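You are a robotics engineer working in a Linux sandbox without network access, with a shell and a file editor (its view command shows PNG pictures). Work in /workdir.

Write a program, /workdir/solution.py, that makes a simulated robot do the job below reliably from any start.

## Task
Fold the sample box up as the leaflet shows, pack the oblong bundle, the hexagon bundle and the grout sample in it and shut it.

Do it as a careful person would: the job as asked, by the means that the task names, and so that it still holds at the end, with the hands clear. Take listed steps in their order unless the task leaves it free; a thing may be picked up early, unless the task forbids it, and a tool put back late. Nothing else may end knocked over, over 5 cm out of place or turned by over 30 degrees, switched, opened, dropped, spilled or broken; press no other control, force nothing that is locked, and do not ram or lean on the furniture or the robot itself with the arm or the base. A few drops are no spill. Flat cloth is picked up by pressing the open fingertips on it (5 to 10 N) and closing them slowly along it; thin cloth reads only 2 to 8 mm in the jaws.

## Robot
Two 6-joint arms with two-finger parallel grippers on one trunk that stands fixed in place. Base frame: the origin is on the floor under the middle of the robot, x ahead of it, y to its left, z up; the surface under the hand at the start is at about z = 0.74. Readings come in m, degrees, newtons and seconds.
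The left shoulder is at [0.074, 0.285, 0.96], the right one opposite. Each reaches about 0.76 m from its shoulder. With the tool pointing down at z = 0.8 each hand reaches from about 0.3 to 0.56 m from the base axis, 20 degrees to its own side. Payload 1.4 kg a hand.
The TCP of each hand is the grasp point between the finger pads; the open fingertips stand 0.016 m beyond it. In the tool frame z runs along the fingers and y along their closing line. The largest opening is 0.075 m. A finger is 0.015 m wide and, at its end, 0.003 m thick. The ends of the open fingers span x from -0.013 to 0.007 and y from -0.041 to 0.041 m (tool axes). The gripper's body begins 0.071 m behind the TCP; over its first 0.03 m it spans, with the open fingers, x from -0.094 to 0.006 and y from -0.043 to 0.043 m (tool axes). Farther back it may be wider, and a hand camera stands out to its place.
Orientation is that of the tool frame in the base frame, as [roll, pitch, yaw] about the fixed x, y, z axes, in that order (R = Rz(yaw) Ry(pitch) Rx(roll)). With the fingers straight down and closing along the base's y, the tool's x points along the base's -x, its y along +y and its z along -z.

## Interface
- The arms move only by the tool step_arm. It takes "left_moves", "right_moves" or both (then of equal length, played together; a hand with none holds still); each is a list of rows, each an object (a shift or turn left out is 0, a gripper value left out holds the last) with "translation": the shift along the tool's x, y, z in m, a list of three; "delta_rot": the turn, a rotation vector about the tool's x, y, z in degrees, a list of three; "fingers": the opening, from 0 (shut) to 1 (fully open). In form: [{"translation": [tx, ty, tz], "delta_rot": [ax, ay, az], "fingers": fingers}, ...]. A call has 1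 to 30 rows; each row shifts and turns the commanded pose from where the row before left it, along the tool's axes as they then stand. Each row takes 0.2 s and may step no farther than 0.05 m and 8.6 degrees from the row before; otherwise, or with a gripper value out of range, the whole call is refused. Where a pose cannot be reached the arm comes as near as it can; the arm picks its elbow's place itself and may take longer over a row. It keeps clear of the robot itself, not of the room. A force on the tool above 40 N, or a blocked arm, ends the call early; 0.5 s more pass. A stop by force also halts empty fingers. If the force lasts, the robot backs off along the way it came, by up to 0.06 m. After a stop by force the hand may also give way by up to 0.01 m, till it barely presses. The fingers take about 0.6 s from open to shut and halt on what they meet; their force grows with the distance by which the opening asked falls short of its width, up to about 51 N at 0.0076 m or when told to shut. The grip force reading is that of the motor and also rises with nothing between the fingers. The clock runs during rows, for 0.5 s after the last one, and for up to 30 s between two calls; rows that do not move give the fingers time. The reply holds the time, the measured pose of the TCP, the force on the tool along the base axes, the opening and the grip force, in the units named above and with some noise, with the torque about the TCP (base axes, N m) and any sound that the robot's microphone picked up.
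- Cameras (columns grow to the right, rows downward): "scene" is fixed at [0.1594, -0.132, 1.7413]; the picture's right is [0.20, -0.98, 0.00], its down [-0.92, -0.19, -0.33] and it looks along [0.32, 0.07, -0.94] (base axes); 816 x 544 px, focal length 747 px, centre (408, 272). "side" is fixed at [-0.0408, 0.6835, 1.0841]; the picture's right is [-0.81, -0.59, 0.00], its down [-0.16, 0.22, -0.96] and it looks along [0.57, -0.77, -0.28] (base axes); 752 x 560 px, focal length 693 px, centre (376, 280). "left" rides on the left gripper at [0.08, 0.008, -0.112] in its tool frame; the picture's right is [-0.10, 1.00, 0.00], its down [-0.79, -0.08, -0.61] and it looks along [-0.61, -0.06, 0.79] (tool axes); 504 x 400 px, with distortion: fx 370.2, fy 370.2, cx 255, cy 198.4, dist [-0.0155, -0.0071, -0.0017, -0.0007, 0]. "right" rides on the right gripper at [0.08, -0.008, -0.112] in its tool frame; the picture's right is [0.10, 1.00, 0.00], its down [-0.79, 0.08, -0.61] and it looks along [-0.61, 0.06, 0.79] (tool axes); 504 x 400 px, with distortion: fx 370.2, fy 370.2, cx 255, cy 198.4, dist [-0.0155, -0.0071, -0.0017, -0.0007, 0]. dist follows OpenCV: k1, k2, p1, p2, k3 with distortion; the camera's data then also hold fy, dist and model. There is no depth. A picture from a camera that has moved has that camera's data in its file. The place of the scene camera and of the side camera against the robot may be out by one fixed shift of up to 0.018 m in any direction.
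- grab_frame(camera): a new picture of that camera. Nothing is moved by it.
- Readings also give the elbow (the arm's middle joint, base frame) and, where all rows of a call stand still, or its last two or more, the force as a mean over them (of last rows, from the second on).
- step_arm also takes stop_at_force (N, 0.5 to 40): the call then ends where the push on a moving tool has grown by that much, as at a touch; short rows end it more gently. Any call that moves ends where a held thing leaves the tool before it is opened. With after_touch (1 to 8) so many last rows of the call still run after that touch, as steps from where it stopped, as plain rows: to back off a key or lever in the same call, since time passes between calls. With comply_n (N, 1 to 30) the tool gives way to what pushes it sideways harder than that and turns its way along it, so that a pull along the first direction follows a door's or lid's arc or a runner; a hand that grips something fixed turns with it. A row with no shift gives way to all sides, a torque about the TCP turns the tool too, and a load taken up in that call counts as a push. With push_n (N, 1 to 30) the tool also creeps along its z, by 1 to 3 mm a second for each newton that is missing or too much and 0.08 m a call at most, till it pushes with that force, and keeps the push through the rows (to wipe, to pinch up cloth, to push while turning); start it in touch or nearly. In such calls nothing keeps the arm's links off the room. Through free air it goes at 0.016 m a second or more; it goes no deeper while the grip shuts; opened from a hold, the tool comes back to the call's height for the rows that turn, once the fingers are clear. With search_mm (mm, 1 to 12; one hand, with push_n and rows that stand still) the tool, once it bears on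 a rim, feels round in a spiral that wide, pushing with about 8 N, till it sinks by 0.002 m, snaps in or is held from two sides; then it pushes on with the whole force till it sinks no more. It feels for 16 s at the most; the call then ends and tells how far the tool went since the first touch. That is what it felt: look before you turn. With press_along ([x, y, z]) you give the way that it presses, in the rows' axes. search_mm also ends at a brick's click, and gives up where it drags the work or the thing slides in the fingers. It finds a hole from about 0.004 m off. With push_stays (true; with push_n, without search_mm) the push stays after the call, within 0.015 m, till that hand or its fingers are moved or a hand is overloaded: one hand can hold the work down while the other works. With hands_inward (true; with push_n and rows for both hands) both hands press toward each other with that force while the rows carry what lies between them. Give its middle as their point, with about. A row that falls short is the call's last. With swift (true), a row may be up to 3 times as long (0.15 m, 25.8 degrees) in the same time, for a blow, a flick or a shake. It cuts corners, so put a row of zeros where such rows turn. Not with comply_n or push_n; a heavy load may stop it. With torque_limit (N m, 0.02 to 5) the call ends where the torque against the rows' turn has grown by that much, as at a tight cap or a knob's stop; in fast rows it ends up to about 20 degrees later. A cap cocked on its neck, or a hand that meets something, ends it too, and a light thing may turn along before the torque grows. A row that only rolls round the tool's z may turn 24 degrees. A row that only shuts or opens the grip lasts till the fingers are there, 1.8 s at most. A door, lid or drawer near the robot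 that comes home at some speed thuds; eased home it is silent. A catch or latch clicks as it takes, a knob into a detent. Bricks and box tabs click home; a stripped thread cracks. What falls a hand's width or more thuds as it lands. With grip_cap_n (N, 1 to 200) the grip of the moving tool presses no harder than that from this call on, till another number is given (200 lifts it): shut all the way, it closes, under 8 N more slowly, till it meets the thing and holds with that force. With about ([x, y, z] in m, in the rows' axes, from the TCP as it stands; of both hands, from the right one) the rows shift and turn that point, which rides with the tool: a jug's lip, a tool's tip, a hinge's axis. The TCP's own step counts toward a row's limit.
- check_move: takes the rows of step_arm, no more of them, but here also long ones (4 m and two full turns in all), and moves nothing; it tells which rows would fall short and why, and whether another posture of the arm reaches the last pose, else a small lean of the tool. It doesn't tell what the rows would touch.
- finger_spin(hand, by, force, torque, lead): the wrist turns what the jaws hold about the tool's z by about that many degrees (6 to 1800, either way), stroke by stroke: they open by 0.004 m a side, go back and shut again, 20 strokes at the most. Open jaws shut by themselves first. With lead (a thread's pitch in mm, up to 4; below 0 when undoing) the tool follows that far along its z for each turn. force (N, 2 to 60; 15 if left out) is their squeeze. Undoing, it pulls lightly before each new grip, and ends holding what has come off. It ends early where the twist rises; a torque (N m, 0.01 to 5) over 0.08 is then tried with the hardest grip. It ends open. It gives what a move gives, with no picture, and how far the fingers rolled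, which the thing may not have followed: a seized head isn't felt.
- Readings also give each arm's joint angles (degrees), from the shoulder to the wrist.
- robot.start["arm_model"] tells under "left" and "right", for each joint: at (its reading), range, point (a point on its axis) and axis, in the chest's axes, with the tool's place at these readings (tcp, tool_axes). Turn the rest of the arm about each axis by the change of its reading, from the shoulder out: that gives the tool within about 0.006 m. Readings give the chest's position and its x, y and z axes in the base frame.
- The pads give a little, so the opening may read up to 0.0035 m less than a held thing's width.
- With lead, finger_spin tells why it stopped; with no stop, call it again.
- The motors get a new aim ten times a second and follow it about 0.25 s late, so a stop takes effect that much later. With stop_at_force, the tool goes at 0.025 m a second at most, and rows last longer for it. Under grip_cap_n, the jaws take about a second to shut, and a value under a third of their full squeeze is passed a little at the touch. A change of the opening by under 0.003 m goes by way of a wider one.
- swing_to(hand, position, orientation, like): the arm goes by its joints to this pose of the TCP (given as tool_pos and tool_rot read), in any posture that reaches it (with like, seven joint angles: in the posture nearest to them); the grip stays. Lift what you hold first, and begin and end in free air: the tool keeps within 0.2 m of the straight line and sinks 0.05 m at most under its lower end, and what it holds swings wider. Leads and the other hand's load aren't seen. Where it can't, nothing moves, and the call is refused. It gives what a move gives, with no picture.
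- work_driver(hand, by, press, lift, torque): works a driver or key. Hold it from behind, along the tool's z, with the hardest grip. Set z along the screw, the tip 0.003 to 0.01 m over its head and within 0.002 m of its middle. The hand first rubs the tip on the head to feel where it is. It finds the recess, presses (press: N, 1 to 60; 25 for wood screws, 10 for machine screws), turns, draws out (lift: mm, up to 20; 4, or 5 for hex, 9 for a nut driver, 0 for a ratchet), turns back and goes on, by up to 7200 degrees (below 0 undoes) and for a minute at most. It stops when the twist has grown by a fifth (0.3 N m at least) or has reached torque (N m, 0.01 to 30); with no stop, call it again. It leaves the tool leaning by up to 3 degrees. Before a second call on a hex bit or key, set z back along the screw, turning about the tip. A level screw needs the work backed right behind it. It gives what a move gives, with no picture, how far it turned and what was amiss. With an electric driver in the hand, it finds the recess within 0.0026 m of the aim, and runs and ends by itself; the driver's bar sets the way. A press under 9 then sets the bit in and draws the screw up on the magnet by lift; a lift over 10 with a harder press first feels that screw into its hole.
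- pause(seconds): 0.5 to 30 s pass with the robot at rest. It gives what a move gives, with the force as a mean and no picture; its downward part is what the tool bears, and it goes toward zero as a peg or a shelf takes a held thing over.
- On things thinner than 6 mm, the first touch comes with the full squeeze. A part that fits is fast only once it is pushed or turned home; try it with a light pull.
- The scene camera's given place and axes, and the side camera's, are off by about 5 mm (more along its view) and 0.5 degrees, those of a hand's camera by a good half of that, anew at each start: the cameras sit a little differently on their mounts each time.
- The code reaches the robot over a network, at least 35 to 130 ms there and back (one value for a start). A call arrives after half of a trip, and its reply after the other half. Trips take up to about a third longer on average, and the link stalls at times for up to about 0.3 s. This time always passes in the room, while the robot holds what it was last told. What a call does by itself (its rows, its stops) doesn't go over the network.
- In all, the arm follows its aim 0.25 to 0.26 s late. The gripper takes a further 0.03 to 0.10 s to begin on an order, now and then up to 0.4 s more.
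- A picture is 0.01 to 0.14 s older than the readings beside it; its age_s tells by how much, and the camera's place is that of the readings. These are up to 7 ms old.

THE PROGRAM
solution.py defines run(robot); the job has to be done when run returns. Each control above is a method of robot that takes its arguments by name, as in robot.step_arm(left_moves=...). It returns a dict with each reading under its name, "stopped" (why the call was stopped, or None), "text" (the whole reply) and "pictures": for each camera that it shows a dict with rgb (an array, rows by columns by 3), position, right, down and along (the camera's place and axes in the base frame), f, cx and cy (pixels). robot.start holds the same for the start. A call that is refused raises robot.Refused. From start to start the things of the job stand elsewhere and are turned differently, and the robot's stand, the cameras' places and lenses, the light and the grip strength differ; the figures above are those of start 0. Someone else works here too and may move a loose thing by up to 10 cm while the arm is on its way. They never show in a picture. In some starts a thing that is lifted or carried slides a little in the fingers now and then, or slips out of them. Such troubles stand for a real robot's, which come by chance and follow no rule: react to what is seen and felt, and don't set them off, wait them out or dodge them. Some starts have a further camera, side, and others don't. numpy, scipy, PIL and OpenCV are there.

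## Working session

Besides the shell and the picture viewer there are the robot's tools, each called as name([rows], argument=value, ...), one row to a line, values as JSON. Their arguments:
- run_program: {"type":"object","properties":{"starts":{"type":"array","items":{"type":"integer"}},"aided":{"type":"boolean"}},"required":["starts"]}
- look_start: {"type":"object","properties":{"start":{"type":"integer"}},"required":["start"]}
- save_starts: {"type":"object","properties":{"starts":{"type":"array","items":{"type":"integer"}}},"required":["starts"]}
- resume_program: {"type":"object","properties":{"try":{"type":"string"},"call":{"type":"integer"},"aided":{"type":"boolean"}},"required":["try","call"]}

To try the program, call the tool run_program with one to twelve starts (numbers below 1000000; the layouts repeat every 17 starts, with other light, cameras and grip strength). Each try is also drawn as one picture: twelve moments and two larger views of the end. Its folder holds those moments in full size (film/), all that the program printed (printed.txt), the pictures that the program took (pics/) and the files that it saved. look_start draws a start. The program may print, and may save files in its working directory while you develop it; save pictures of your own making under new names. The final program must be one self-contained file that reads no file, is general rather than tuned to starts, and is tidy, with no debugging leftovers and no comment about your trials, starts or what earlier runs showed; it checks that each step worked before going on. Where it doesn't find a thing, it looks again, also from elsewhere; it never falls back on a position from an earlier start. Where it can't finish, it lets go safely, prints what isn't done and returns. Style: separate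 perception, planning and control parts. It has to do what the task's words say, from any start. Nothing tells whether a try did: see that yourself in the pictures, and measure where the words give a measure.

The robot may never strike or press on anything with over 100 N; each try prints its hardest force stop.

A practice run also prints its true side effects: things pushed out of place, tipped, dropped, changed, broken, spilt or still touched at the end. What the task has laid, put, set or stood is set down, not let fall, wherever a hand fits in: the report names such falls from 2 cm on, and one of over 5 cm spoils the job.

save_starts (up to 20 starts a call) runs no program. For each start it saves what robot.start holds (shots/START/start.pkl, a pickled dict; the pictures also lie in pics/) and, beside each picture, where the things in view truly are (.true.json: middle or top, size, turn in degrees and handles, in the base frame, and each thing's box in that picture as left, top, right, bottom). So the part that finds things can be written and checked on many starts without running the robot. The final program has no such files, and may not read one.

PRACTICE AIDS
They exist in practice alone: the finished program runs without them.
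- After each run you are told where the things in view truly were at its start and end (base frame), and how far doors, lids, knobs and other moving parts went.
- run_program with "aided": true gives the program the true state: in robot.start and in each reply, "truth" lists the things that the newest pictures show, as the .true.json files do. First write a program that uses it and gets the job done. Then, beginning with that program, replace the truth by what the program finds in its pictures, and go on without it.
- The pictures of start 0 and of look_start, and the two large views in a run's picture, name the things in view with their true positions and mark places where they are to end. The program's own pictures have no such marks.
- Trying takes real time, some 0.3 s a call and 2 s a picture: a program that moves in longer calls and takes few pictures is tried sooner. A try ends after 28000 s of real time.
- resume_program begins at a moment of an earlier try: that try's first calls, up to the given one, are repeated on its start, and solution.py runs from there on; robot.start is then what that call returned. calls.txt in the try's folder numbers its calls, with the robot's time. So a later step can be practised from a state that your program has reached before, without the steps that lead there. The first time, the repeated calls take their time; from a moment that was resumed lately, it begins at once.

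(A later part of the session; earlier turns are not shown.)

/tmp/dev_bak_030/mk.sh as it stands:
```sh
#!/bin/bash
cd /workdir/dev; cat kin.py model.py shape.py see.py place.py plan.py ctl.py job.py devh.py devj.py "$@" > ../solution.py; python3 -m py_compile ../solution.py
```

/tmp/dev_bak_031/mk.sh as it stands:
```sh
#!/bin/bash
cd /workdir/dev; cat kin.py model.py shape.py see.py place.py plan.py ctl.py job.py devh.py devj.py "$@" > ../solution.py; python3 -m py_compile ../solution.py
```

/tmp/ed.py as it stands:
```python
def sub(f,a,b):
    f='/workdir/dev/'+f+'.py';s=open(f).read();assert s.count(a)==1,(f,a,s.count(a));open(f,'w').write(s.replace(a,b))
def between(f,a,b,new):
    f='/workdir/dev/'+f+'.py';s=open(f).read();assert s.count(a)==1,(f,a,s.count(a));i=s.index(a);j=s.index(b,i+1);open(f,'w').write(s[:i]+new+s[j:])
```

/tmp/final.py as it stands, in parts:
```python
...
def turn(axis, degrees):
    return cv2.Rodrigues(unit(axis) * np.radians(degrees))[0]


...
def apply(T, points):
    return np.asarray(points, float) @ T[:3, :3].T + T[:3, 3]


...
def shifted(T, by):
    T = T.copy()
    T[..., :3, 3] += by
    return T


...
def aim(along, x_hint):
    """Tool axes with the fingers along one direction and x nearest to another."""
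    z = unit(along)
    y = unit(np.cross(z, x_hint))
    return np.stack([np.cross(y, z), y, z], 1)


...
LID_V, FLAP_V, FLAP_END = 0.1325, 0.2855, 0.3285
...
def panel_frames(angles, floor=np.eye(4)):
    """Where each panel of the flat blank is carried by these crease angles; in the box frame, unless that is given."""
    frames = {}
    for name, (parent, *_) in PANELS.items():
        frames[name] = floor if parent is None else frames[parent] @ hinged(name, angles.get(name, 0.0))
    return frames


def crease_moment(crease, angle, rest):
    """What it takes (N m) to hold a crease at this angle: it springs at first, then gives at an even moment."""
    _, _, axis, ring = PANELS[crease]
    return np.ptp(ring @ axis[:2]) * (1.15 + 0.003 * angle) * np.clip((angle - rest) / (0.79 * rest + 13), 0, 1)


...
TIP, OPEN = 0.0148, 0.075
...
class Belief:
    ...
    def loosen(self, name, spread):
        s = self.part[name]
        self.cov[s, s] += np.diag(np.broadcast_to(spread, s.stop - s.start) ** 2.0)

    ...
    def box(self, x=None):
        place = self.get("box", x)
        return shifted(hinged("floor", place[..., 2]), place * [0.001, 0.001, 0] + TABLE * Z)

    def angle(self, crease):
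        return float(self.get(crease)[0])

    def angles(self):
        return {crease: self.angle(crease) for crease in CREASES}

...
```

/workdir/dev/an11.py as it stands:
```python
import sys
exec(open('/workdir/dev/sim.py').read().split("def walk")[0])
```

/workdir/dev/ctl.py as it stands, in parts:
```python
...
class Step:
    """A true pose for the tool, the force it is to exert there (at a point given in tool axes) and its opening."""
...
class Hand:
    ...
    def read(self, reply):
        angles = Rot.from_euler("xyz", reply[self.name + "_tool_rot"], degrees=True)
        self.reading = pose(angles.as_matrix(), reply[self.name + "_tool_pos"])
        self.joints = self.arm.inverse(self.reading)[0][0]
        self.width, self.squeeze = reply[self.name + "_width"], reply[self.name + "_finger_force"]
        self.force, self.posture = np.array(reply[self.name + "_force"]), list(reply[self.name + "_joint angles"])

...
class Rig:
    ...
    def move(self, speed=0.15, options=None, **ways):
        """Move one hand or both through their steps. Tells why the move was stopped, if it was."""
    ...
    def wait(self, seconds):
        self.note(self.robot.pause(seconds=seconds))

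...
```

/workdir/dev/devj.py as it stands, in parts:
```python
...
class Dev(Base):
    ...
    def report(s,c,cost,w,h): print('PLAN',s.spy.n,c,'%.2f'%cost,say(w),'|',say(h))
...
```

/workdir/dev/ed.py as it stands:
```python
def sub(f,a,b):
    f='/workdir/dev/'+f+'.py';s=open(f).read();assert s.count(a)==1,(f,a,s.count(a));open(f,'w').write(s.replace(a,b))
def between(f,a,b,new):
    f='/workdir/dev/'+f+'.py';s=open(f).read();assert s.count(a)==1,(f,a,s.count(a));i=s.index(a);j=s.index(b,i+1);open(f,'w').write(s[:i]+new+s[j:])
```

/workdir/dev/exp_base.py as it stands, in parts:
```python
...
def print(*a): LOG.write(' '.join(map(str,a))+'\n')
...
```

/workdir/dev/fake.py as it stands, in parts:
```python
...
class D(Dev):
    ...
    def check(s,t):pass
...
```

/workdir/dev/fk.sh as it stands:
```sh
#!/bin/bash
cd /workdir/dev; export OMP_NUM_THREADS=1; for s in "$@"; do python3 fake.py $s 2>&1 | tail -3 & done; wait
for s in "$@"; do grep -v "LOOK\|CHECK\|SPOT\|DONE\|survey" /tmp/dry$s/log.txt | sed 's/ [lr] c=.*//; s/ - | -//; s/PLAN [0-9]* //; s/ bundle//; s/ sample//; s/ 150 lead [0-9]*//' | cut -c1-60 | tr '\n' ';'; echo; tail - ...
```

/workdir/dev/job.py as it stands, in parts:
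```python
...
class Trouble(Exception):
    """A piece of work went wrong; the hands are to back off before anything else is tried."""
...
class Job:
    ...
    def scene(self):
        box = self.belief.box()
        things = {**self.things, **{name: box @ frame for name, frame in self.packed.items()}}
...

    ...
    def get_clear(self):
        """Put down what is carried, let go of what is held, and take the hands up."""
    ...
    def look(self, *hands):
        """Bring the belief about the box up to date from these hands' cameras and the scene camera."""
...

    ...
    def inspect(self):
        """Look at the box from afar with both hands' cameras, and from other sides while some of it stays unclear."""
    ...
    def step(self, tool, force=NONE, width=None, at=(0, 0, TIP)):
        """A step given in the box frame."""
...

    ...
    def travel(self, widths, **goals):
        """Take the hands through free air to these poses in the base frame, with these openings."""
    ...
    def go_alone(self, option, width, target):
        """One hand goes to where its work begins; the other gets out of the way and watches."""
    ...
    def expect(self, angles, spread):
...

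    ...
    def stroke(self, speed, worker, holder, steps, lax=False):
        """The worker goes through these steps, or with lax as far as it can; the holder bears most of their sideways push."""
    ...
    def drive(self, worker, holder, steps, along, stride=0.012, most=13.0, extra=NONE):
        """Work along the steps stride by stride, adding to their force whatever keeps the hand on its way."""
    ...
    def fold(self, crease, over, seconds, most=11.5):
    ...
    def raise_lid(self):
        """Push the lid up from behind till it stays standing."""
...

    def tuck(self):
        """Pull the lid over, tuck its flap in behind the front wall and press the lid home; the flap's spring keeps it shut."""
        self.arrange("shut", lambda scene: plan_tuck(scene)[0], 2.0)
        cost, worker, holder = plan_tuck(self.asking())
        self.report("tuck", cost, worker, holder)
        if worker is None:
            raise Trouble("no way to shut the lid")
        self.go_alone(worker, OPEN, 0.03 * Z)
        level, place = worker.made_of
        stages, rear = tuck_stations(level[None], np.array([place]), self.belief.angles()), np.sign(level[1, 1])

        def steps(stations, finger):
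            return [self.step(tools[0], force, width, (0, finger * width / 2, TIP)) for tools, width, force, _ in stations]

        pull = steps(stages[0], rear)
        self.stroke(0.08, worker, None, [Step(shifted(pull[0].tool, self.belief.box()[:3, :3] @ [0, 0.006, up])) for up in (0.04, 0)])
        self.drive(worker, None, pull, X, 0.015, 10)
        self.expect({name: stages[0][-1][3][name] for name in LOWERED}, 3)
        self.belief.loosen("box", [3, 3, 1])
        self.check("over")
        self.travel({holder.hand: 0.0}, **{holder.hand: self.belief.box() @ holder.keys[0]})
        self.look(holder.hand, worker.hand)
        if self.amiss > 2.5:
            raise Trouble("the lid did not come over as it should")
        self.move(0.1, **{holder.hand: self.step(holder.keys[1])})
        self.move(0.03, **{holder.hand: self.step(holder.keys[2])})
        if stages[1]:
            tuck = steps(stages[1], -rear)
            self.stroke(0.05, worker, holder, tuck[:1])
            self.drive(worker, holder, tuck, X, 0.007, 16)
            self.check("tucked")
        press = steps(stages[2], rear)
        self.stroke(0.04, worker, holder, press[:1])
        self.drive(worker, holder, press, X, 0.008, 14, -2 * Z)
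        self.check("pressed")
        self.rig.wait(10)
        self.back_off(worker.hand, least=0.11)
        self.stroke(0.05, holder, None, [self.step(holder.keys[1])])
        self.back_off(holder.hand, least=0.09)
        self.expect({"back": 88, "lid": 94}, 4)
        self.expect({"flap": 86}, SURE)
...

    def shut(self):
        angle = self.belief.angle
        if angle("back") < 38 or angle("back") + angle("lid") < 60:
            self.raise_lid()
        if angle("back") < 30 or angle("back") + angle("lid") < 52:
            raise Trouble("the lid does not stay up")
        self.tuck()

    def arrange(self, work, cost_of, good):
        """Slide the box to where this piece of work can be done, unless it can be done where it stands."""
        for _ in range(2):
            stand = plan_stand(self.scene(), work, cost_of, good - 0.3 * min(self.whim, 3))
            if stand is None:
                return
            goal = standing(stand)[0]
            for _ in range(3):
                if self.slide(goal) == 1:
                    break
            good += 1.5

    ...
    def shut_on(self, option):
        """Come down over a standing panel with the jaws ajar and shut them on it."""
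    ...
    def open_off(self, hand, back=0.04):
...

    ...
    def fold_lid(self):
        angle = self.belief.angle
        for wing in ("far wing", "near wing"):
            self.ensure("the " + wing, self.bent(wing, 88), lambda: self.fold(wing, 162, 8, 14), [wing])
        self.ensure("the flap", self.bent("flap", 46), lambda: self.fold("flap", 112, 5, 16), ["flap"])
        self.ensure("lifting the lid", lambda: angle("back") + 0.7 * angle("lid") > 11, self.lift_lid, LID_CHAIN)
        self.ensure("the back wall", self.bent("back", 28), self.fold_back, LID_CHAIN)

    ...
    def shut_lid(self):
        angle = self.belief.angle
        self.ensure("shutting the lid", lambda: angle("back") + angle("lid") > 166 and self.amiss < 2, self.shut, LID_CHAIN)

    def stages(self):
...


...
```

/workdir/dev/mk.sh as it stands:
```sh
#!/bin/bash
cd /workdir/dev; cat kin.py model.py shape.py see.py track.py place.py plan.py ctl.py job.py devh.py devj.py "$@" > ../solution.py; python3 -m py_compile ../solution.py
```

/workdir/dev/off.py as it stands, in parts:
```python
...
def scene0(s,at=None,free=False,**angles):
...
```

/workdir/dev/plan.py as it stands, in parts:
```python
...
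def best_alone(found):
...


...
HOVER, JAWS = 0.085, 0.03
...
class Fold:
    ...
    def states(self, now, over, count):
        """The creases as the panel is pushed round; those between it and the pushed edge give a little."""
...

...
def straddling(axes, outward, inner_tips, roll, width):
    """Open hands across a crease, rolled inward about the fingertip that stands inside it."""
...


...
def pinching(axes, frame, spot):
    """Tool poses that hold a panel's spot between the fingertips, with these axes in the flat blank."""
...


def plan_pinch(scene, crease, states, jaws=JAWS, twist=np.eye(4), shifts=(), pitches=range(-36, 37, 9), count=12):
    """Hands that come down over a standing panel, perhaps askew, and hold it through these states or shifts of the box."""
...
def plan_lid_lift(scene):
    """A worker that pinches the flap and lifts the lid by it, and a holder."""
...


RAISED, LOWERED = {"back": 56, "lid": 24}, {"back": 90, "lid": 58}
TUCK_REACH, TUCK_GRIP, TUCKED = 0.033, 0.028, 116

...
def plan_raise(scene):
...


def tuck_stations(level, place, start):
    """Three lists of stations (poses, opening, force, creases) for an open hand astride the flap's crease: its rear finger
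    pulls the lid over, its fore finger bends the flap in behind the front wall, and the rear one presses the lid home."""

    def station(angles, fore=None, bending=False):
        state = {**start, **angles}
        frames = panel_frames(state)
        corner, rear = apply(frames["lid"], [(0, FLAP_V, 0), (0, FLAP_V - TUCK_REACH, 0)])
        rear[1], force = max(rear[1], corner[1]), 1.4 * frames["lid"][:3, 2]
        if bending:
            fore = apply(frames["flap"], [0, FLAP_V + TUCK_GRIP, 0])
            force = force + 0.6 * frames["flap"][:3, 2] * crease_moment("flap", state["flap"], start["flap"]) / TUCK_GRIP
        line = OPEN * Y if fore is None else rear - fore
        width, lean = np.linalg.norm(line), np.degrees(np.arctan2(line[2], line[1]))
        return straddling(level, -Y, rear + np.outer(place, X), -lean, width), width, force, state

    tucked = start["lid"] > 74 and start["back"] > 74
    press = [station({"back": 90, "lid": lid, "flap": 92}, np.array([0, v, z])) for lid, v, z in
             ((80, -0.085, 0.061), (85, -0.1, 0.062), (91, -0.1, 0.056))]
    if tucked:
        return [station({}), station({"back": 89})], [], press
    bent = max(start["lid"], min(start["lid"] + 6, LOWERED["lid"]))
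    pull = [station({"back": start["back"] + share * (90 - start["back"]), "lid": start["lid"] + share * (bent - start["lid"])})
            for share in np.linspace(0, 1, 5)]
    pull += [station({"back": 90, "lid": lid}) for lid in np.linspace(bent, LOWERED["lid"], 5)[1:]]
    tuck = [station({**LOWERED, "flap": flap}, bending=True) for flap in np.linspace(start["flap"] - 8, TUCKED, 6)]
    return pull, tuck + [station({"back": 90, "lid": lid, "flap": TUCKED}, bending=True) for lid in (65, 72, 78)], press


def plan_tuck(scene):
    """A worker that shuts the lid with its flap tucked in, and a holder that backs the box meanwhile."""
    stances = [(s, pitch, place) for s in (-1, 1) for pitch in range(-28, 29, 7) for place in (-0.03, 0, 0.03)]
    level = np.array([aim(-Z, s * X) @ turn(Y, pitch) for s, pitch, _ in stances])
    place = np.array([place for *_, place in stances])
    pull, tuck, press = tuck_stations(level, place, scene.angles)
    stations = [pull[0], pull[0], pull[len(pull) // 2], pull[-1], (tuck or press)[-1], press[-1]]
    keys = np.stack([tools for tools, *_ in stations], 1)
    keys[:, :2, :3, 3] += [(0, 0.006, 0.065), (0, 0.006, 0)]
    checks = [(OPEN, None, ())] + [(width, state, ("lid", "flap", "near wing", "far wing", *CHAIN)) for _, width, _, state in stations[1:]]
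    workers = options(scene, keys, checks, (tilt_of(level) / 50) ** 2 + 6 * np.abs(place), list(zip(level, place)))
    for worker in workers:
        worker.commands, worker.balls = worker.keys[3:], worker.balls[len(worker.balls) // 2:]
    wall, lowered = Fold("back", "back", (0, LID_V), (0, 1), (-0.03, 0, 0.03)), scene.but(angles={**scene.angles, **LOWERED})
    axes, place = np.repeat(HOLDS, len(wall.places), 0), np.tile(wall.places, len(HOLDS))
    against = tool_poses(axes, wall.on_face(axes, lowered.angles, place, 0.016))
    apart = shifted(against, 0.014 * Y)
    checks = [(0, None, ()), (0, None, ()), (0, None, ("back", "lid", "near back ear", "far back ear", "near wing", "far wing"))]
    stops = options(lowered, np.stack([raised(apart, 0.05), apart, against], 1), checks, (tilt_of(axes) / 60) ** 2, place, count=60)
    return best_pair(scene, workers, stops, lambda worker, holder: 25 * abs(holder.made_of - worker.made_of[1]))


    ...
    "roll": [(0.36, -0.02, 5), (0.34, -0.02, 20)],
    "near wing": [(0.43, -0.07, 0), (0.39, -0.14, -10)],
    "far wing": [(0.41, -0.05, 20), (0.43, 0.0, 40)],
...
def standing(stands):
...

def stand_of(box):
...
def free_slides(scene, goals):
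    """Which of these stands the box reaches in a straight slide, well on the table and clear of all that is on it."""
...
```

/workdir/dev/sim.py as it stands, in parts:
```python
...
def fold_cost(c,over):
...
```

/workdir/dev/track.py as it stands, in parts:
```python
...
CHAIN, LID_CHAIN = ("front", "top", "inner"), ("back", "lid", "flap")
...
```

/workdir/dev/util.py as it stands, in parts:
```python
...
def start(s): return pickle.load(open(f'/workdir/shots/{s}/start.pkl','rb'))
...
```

```bash
cd /workdir/dev; cat >> an11.py <<'E'
s=int(sys.argv[1]);sc=scene0(s);sc.things={}
base={'near':90,'far':90,'near front ear':88,'far front ear':88,'near back ear':88,'far back ear':88,'front':90,'top':85,'inner':94,'far wing':98}
print('leaflet',stand_of(sc.leaflet).round(2))
for st in [(.43,-.07,0),(.45,-.07,0),(.47,-.07,0),(.45,-.1,0),(.45,-.04,0),(.45,-.07,10),(.47,-.04,10),(.43,-.1,-10),(.41,-.1,-10),(.43,-.07,-10)]:
    sc.box=standing(st)[0];sc.angles.update({**base,'near wing':0,'flap':0,'back':0,'lid':0});o=[]
    o.append(fold_cost('near wing',162)(sc));sc.angles['near wing']=98
    o.append(fold_cost('flap',112)(sc));sc.angles['flap']=62;fr=free_slides(sc,np.array([st]))[0]
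    o.append(plan_lid_lift(sc)[0]);sc.angles.update(back=16,lid=2)
    o.append(fold_cost('back',82)(sc));sc.angles.update(back=48,lid=5)
    o.append(plan_raise(sc)[0]);sc.angles.update(RAISED);o.append(plan_tuck(sc)[0])
    print(s,st,fr,np.round(o,1),flush=True)
E
(OMP_NUM_THREADS=1 python3 an11.py 8 > /tmp/a8.txt &  OMP_NUM_THREADS=1 python3 an11.py 14 > /tmp/a14.txt; wait); cat /tmp/a8.txt /tmp/a14.txt
```

```text
leaflet [0.6 0.2 4. ]
8 (0.43, -0.07, 0) True [1.9 0.7 0.8 0.8 0.2 1.2]
8 (0.45, -0.07, 0) True [1.5 0.9 0.7 0.8 0.2 1.4]
8 (0.47, -0.07, 0) True [1.9 1.3 0.8 0.8 0.2 2. ]
8 (0.45, -0.1, 0) True [1.6 0.5 0.9 0.8 0.2 1.2]
8 (0.45, -0.04, 0) True [1.9 1.5 0.7 0.8 0.2 inf]
8 (0.45, -0.07, 10) True [2.4 0.5 1.  0.8 0.2 1.1]
8 (0.47, -0.04, 10) True [2.  1.2 1.1 0.8 0.2 1.8]
8 (0.43, -0.1, -10) True [2.8 0.7 0.8 1.1 0.2 1.3]
8 (0.41, -0.1, -10) True [2.2 0.4 0.8 1.2 0.3 1.1]
8 (0.43, -0.07, -10) True [1.9 0.9 0.8 1.2 0.2 2. ]
leaflet [0.6 0.  0. ]
14 (0.43, -0.07, 0) True [1.9 0.7 0.8 0.8 0.2 1.2]
14 (0.45, -0.07, 0) True [1.5 0.9 0.8 0.8 0.2 1.4]
14 (0.47, -0.07, 0) False [1.9 1.3 0.9 0.8 0.2 2. ]
14 (0.45, -0.1, 0) True [1.6 0.5 0.9 0.8 0.2 1.2]
14 (0.45, -0.04, 0) True [1.9 1.5 0.7 0.8 0.2 inf]
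14 (0.45, -0.07, 10) False [2.4 0.5 1.  0.8 0.2 1.1]
14 (0.47, -0.04, 10) False [2.  1.2 1.1 0.8 0.2 1.8]
14 (0.43, -0.1, -10) False [2.8 0.7 0.8 1.1 0.2 1.3]
14 (0.41, -0.1, -10) True [2.2 0.4 0.8 1.2 0.3 1.1]
14 (0.43, -0.07, -10) False [1.9 0.9 0.8 1.2 0.2 2. ]
```

```bash
cd /workdir/dev; python3 - <<'E'
exec(open('/workdir/dev/ed.py').read())
sub('plan','"near wing": [(0.43, -0.07, 0), (0.39, -0.14, -10)],','"near wing": [(0.45, -0.095, 0), (0.39, -0.14, -10)],')
sub('plan','TUCK_REACH, TUCK_GRIP, TUCKED = 0.033, 0.028, 116','TUCK_SPAN, TUCK_GRIP, TUCKED = 0.064, 0.028, 116')
between('plan','def tuck_stations(','    keys = np.stack([tools for tools, *_ in stations], 1)\n    keys[:, :2, :3, 3] += [(0, 0.006, 0.065)','''def bending_states(now, goal, count):
    return [{**now, **{name: now[name] + share * (goal[name] - now[name]) for name in goal}} for share in np.linspace(0, 1, count)]


def plan_flap_bend(scene, flap=122):
    """A hand that pinches the raised lid's flap and bends it, and the creases' goal: the lid leans back to spare the wrist."""
    plans = []
    for dearer, back, lid in ((0, 45, 25), (0.3, 40, 15), (0.9, 35, 5)):
        goal = {"back": min(scene.angles["back"], back), "lid": min(scene.angles["lid"], lid), "flap": flap}
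        cost, option = best_alone(plan_pinch(scene, "flap", bending_states(scene.angles, goal, 4), count=1))
        plans.append((cost + dearer, option, goal))
    return min(plans, key=lambda plan: plan[0])


def tuck_stations(level, place, start):
    """Four lists of stations (poses, opening, force, creases) for an open hand astride the flap's crease: its rear finger
    pulls the lid over, its fore finger comes over the flap's edge, bends the flap in behind the front wall, and the rear one
    presses the lid home."""
    along, across = (FLAP_END - FLAP_V) * (turn(Z, start["flap"]) @ X)[:2]
    reach = min(np.sqrt(TUCK_SPAN ** 2 - across ** 2) - along, 0.033)

    def station(angles, fore=None, bending=False, width=None):
        state = {**start, **angles}
        frames = panel_frames(state)
        corner, rear = apply(frames["lid"], [(0, FLAP_V, 0), (0, FLAP_V - reach, 0)])
        rear[1], force = max(rear[1], corner[1]), 1.4 * frames["lid"][:3, 2]
        if bending:
            fore = apply(frames["flap"], [0, FLAP_V + TUCK_GRIP, 0])
            force = force + 0.6 * frames["flap"][:3, 2] * crease_moment("flap", state["flap"], start["flap"]) / TUCK_GRIP
        line = OPEN * Y if fore is None else rear - fore
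        width, lean = width or np.linalg.norm(line), np.degrees(np.arctan2(line[2], line[1]))
        return straddling(level, -Y, rear + np.outer(place, X), -lean, width), width, force, state

    press = [station({"back": 90, "lid": lid, "flap": 92}, np.array([0, v, z])) for lid, v, z in
             ((80, -0.085, 0.061), (85, -0.1, 0.062), (91, -0.1, 0.056))]
    if is_tucked(start):
        return [station({}), station({"back": 89})], [], [], press
    bent = max(start["lid"], min(start["lid"] + 6, LOWERED["lid"]))
    pull = [station(state) for state in bending_states(start, {"back": 90, "lid": bent}, 5)]
    pull += [station({"back": 90, "lid": lid}) for lid in np.linspace(bent, LOWERED["lid"], 5)[1:]]
    tuck = [station({**LOWERED, "flap": flap}, bending=True) for flap in np.linspace(start["flap"] - 8, TUCKED, 6)]
    over = [station({**LOWERED, "flap": start["flap"] - 22}, bending=True, width=width) for width in (OPEN, OPEN, None, None)]
    return pull, over + tuck[:1], tuck + [station({"back": 90, "lid": lid, "flap": TUCKED}, bending=True) for lid in (65, 72, 78)], press


def is_tucked(angles):
    return min(angles[name] for name in LID_CHAIN) > 74


def plan_tuck(scene):
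    """A worker that shuts the lid with its flap tucked in, and a holder that backs the box meanwhile."""
    stances = [(s, pitch, place) for s in (-1, 1) for pitch in range(-28, 29, 7) for place in (-0.03, 0, 0.03)]
    level = np.array([aim(-Z, s * X) @ turn(Y, pitch) for s, pitch, _ in stances])
    place = np.array([place for *_, place in stances])
    pull, _, tuck, press = tuck_stations(level, place, scene.angles)
    stations = [pull[0], pull[0], pull[len(pull) // 2], (tuck or pull[-1:])[0], (tuck or press)[-1], press[-1]]
''')
between('job','        stages, rear = tuck_stations(','        self.stroke(0.04, worker, holder, press[:1])','''        stages, rear = tuck_stations(level[None], np.array([place]), self.belief.angles()), np.sign(level[1, 1])
        pull, over, tuck, press = [[self.step(tools[0], force, width, (0, finger * rear * width / 2, TIP)) for tools, width, force, _ in stations]
                                   for stations, finger in zip(stages, (1, 1, -1, 1))]
        self.stroke(0.08, worker, None, [Step(shifted(pull[0].tool, self.belief.box()[:3, :3] @ [0, 0.006, up])) for up in (0.04, 0)])
        self.drive(worker, None, pull, X, 0.015, 10)
        self.expect({name: stages[0][-1][3][name] for name in LOWERED}, 3)
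        self.belief.loosen("box", [3, 3, 1])
        if over:
            self.stroke(0.05, worker, None, over)
            if self.rig.hands[worker.hand].width > over[-1].fingers * OPEN + 0.006:
                raise Trouble("the finger has caught on the flap's edge")
        self.check("over")
        self.travel({holder.hand: 0.0}, **{holder.hand: self.belief.box() @ holder.keys[0]})
        self.look(holder.hand, worker.hand)
        if self.amiss > 2.5:
            raise Trouble("the lid did not come over as it should")
        self.move(0.1, **{holder.hand: self.step(holder.keys[1])})
        self.move(0.03, **{holder.hand: self.step(holder.keys[2])})
        if tuck:
            self.drive(worker, holder, tuck, X, 0.007, 16)
            self.check("tucked")
''')
sub('job','''    def tuck(self):''','''    def bend_flap(self, flap=122):
        """Pinch the flap of the raised lid and bend it anew."""
        self.arrange("shut", lambda scene: plan_flap_bend(scene, flap)[0], 2.0)
        cost, worker, goal = plan_flap_bend(self.scene(), flap)
        self.report("flap bend %s" % goal, cost, worker, None)
        if worker is None:
            raise Trouble("no way to bend the flap")
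        self.go_alone(worker, JAWS, 0.1 * Y)
        (axes, spot), now = worker.made_of, self.belief.angles()
        rest = {"back": (now["back"] + goal["back"]) / 2, "lid": (now["lid"] + goal["lid"]) / 2, "flap": 0.5 * flap}
        held = lambda states: [self.step(pinching(axes, panel_frames(state)["flap"], spot)) for state in states[1:]]
        self.shut_on(worker)
        self.stroke(0.08, worker, None, held(bending_states(now, goal, 12)))
        self.check("over")
        self.rig.wait(7)
        self.stroke(0.08, worker, None, held(bending_states({**now, **goal}, rest, 6)))
        self.open_off(worker.hand)
        self.expect(rest, 12)
        self.belief.loosen("box", [12, 12, 4])
        self.inspect()

    def tuck(self):''')
sub('job','''        angle = self.belief.angle
        if angle("back") < 38 or''','''        angle = self.belief.angle
        if angle("flap") < 48:
            self.bend_flap()
        if angle("flap") < 48:
            raise Trouble("the flap does not stay bent")
        if angle("back") < 38 or''')
sub('job','''self.bent("flap", 46), lambda: self.fold("flap", 112, 5, 16), ["flap"])''','''self.bent("flap", 52), lambda: self.fold("flap", 114 + 4 * self.whim, 5, 16), ["flap"])''')
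sub('job','self.amiss < 2, self.shut, LID_CHAIN)','self.amiss < 2, self.shut, LID_CHAIN, 7)')
E
grep -n "LID_CHAIN" *.py | head -3; cat > an12.py <<'E'
import sys
exec(open('/workdir/dev/sim.py').read().split("def walk")[0])
s=int(sys.argv[1]);sc=scene0(s);sc.things={}
sc.angles.update({'near':90,'far':90,'near front ear':88,'far front ear':88,'near back ear':88,'far back ear':88,'front':90,'top':85,'inner':94,'far wing':98,'near wing':98})
for st in [(.45,-.1,0),(.39,-.08,10),(.38,-.04,35)]:
    sc.box=standing(st)[0];o=[]
    for b,l,f in ((50,41,6),(50,41,40),(48,22,30),(40,5,40)):
        sc.angles.update(back=b,lid=l,flap=f);c,op,g=plan_flap_bend(sc);o.append('%.1f %s %d'%(c,op and op.hand[0],g['lid']))
    for b,l,f in ((50,41,60),(46,21,60),(46,21,50)):
        sc.angles.update(back=b,lid=l,flap=f);o.append('T%.1f'%plan_tuck(sc)[0])
    print(st,o,flush=True)
E
OMP_NUM_THREADS=1 python3 an12.py 8
```

```text
job.py:787:        self.ensure("lifting the lid", lambda: angle("back") + 0.7 * angle("lid") > 11, self.lift_lid, LID_CHAIN)
job.py:788:        self.ensure("the back wall", self.bent("back", 28), self.fold_back, LID_CHAIN)
job.py:796:        self.ensure("shutting the lid", lambda: angle("back") + angle("lid") > 166 and self.amiss < 2, self.shut, LID_CHAIN, 7)
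(0.45, -0.1, 0) ['0.7 r 15', '0.3 r 15', '1.2 r 15', 'inf None 5', 'T0.5', 'T1.5', 'T1.4']
(0.39, -0.08, 10) ['0.7 r 15', '0.3 r 15', '0.8 r 15', 'inf None 5', 'T0.4', 'T1.1', 'T0.9']
(0.38, -0.04, 35) ['0.5 r 15', '0.4 r 15', '0.4 r 15', 'inf None 5', 'T0.4', 'T0.8', 'T0.5']
```

```bash
cd /workdir/dev; grep -n "LID_CHAIN.* = \|= .*LID_CHAIN" *.py | head -3; python3 - <<'E'
exec(open('/workdir/dev/ed.py').read())
sub('plan','''def is_tucked(angles):
    return min(angles[name] for name in LID_CHAIN) > 74


''','')
sub('plan','    if is_tucked(start):\n','    if min(start["lid"], start["back"]) > 74:\n')
between('job','    def shut(self):','    def arrange(','''    def stand_lid(self):
        angle = self.belief.angle
        if angle("back") < 38 or angle("back") + angle("lid") < 60:
            self.raise_lid()
        if angle("back") < 30 or angle("back") + angle("lid") < 52:
            raise Trouble("the lid does not stay up")

    def shut(self):
        self.stand_lid()
        if self.belief.angle("flap") < 48:
            self.bend_flap()
            self.stand_lid()
        if self.belief.angle("flap") < 48:
            raise Trouble("the flap does not stay bent")
        self.tuck()

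''')
E
cat > x_unbend.py <<'E'

Dev0=Job
class Unbend(Dev0):
    def shut_lid(s):
        if int(abs(s.spy.start['left_tool_pos'][0])*10000)%2:
            try: s.stand_lid();s.bend_flap(-15)
            except Trouble as t: print('TEST',t);s.get_clear();s.inspect()
        Dev0.shut_lid(s)
Job=Unbend
E
./mk.sh x_unbend.py; timeout 500 ./fk.sh 5 16 | tail -8
```

```text
track.py:110:CHAIN, LID_CHAIN = ("front", "top", "inner"), ("back", "lid", "flap")
track.py:111:SURE, MISFIT, CHAINED = 2.5, 700, CHAIN[1:] + LID_CHAIN[1:]
carry hexagon 1.92;carry grout 2.21;carry oblong 4.43;lift near 27 0.06;near 0.62;lift far 27 0.07;far 1.57;slide [35.  5. 20.] 1 0.00;lift front 27 0.11;near front ear 1.24;slide [37.  2. 10.] 1 0.00;far front ear 1.42;near back ear 2.85;far back ear 1.52;front 0.47;slide [33.  8. 10.] 1 0.04;roll 1.94;roll 3.07;slide [43. -1. 40.] 1 0.04;lift far wing 27 0.13;far wing 1.60;slide [47. -7.  0.] 1 0.00;lift near wing 27 0.32;near wing 1.59;lift flap 27 0.05;flap 1.81;lid lift 0.77;back 0.66;carry oblong 1.12;carry oblong 1.21;carry hexagon 1.00;slide [39. -1. 20.] 1 0.03;carry hexagon 0.29;carry grout 0.50;raise 0.18;tuck 1.04;
DONE shutting the lid 709 t=1105 cpu=53
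carry grout 1.04;carry oblong 1.90;carry hexagon 3.91;lift near 27 0.05;near 1.04;slide [35.  5. 30.] 1 0.00;lift far 27 0.36;far 1.88;lift front 27 0.10;near front ear 0.98;slide [35. -1. 10.] 1 0.00;far front ear 1.14;slide [43.  5. 40.] 1 0.00;near back ear 1.16;slide [35. -1. 10.] 1 0.00;far back ear 1.31;front 0.32;roll 0.99;roll 2.04;slide [41. -7. 30.] 1 0.00;lift far wing 27 0.26;far wing 1.50;slide [ 47. -10.  30.] 1 0.00;lift near wing 27 0.05;near wing 2.71;lift flap 27 0.05;flap 0.60;slide [39. -7. 10.] 1 0.00;lid lift 1.20;back 0.68;carry oblong 0.33;carry hexagon 0.64;carry grout 0.46;raise 0.18;tuck 0.77;
DONE shutting the lid 698 t=1149 cpu=58
```

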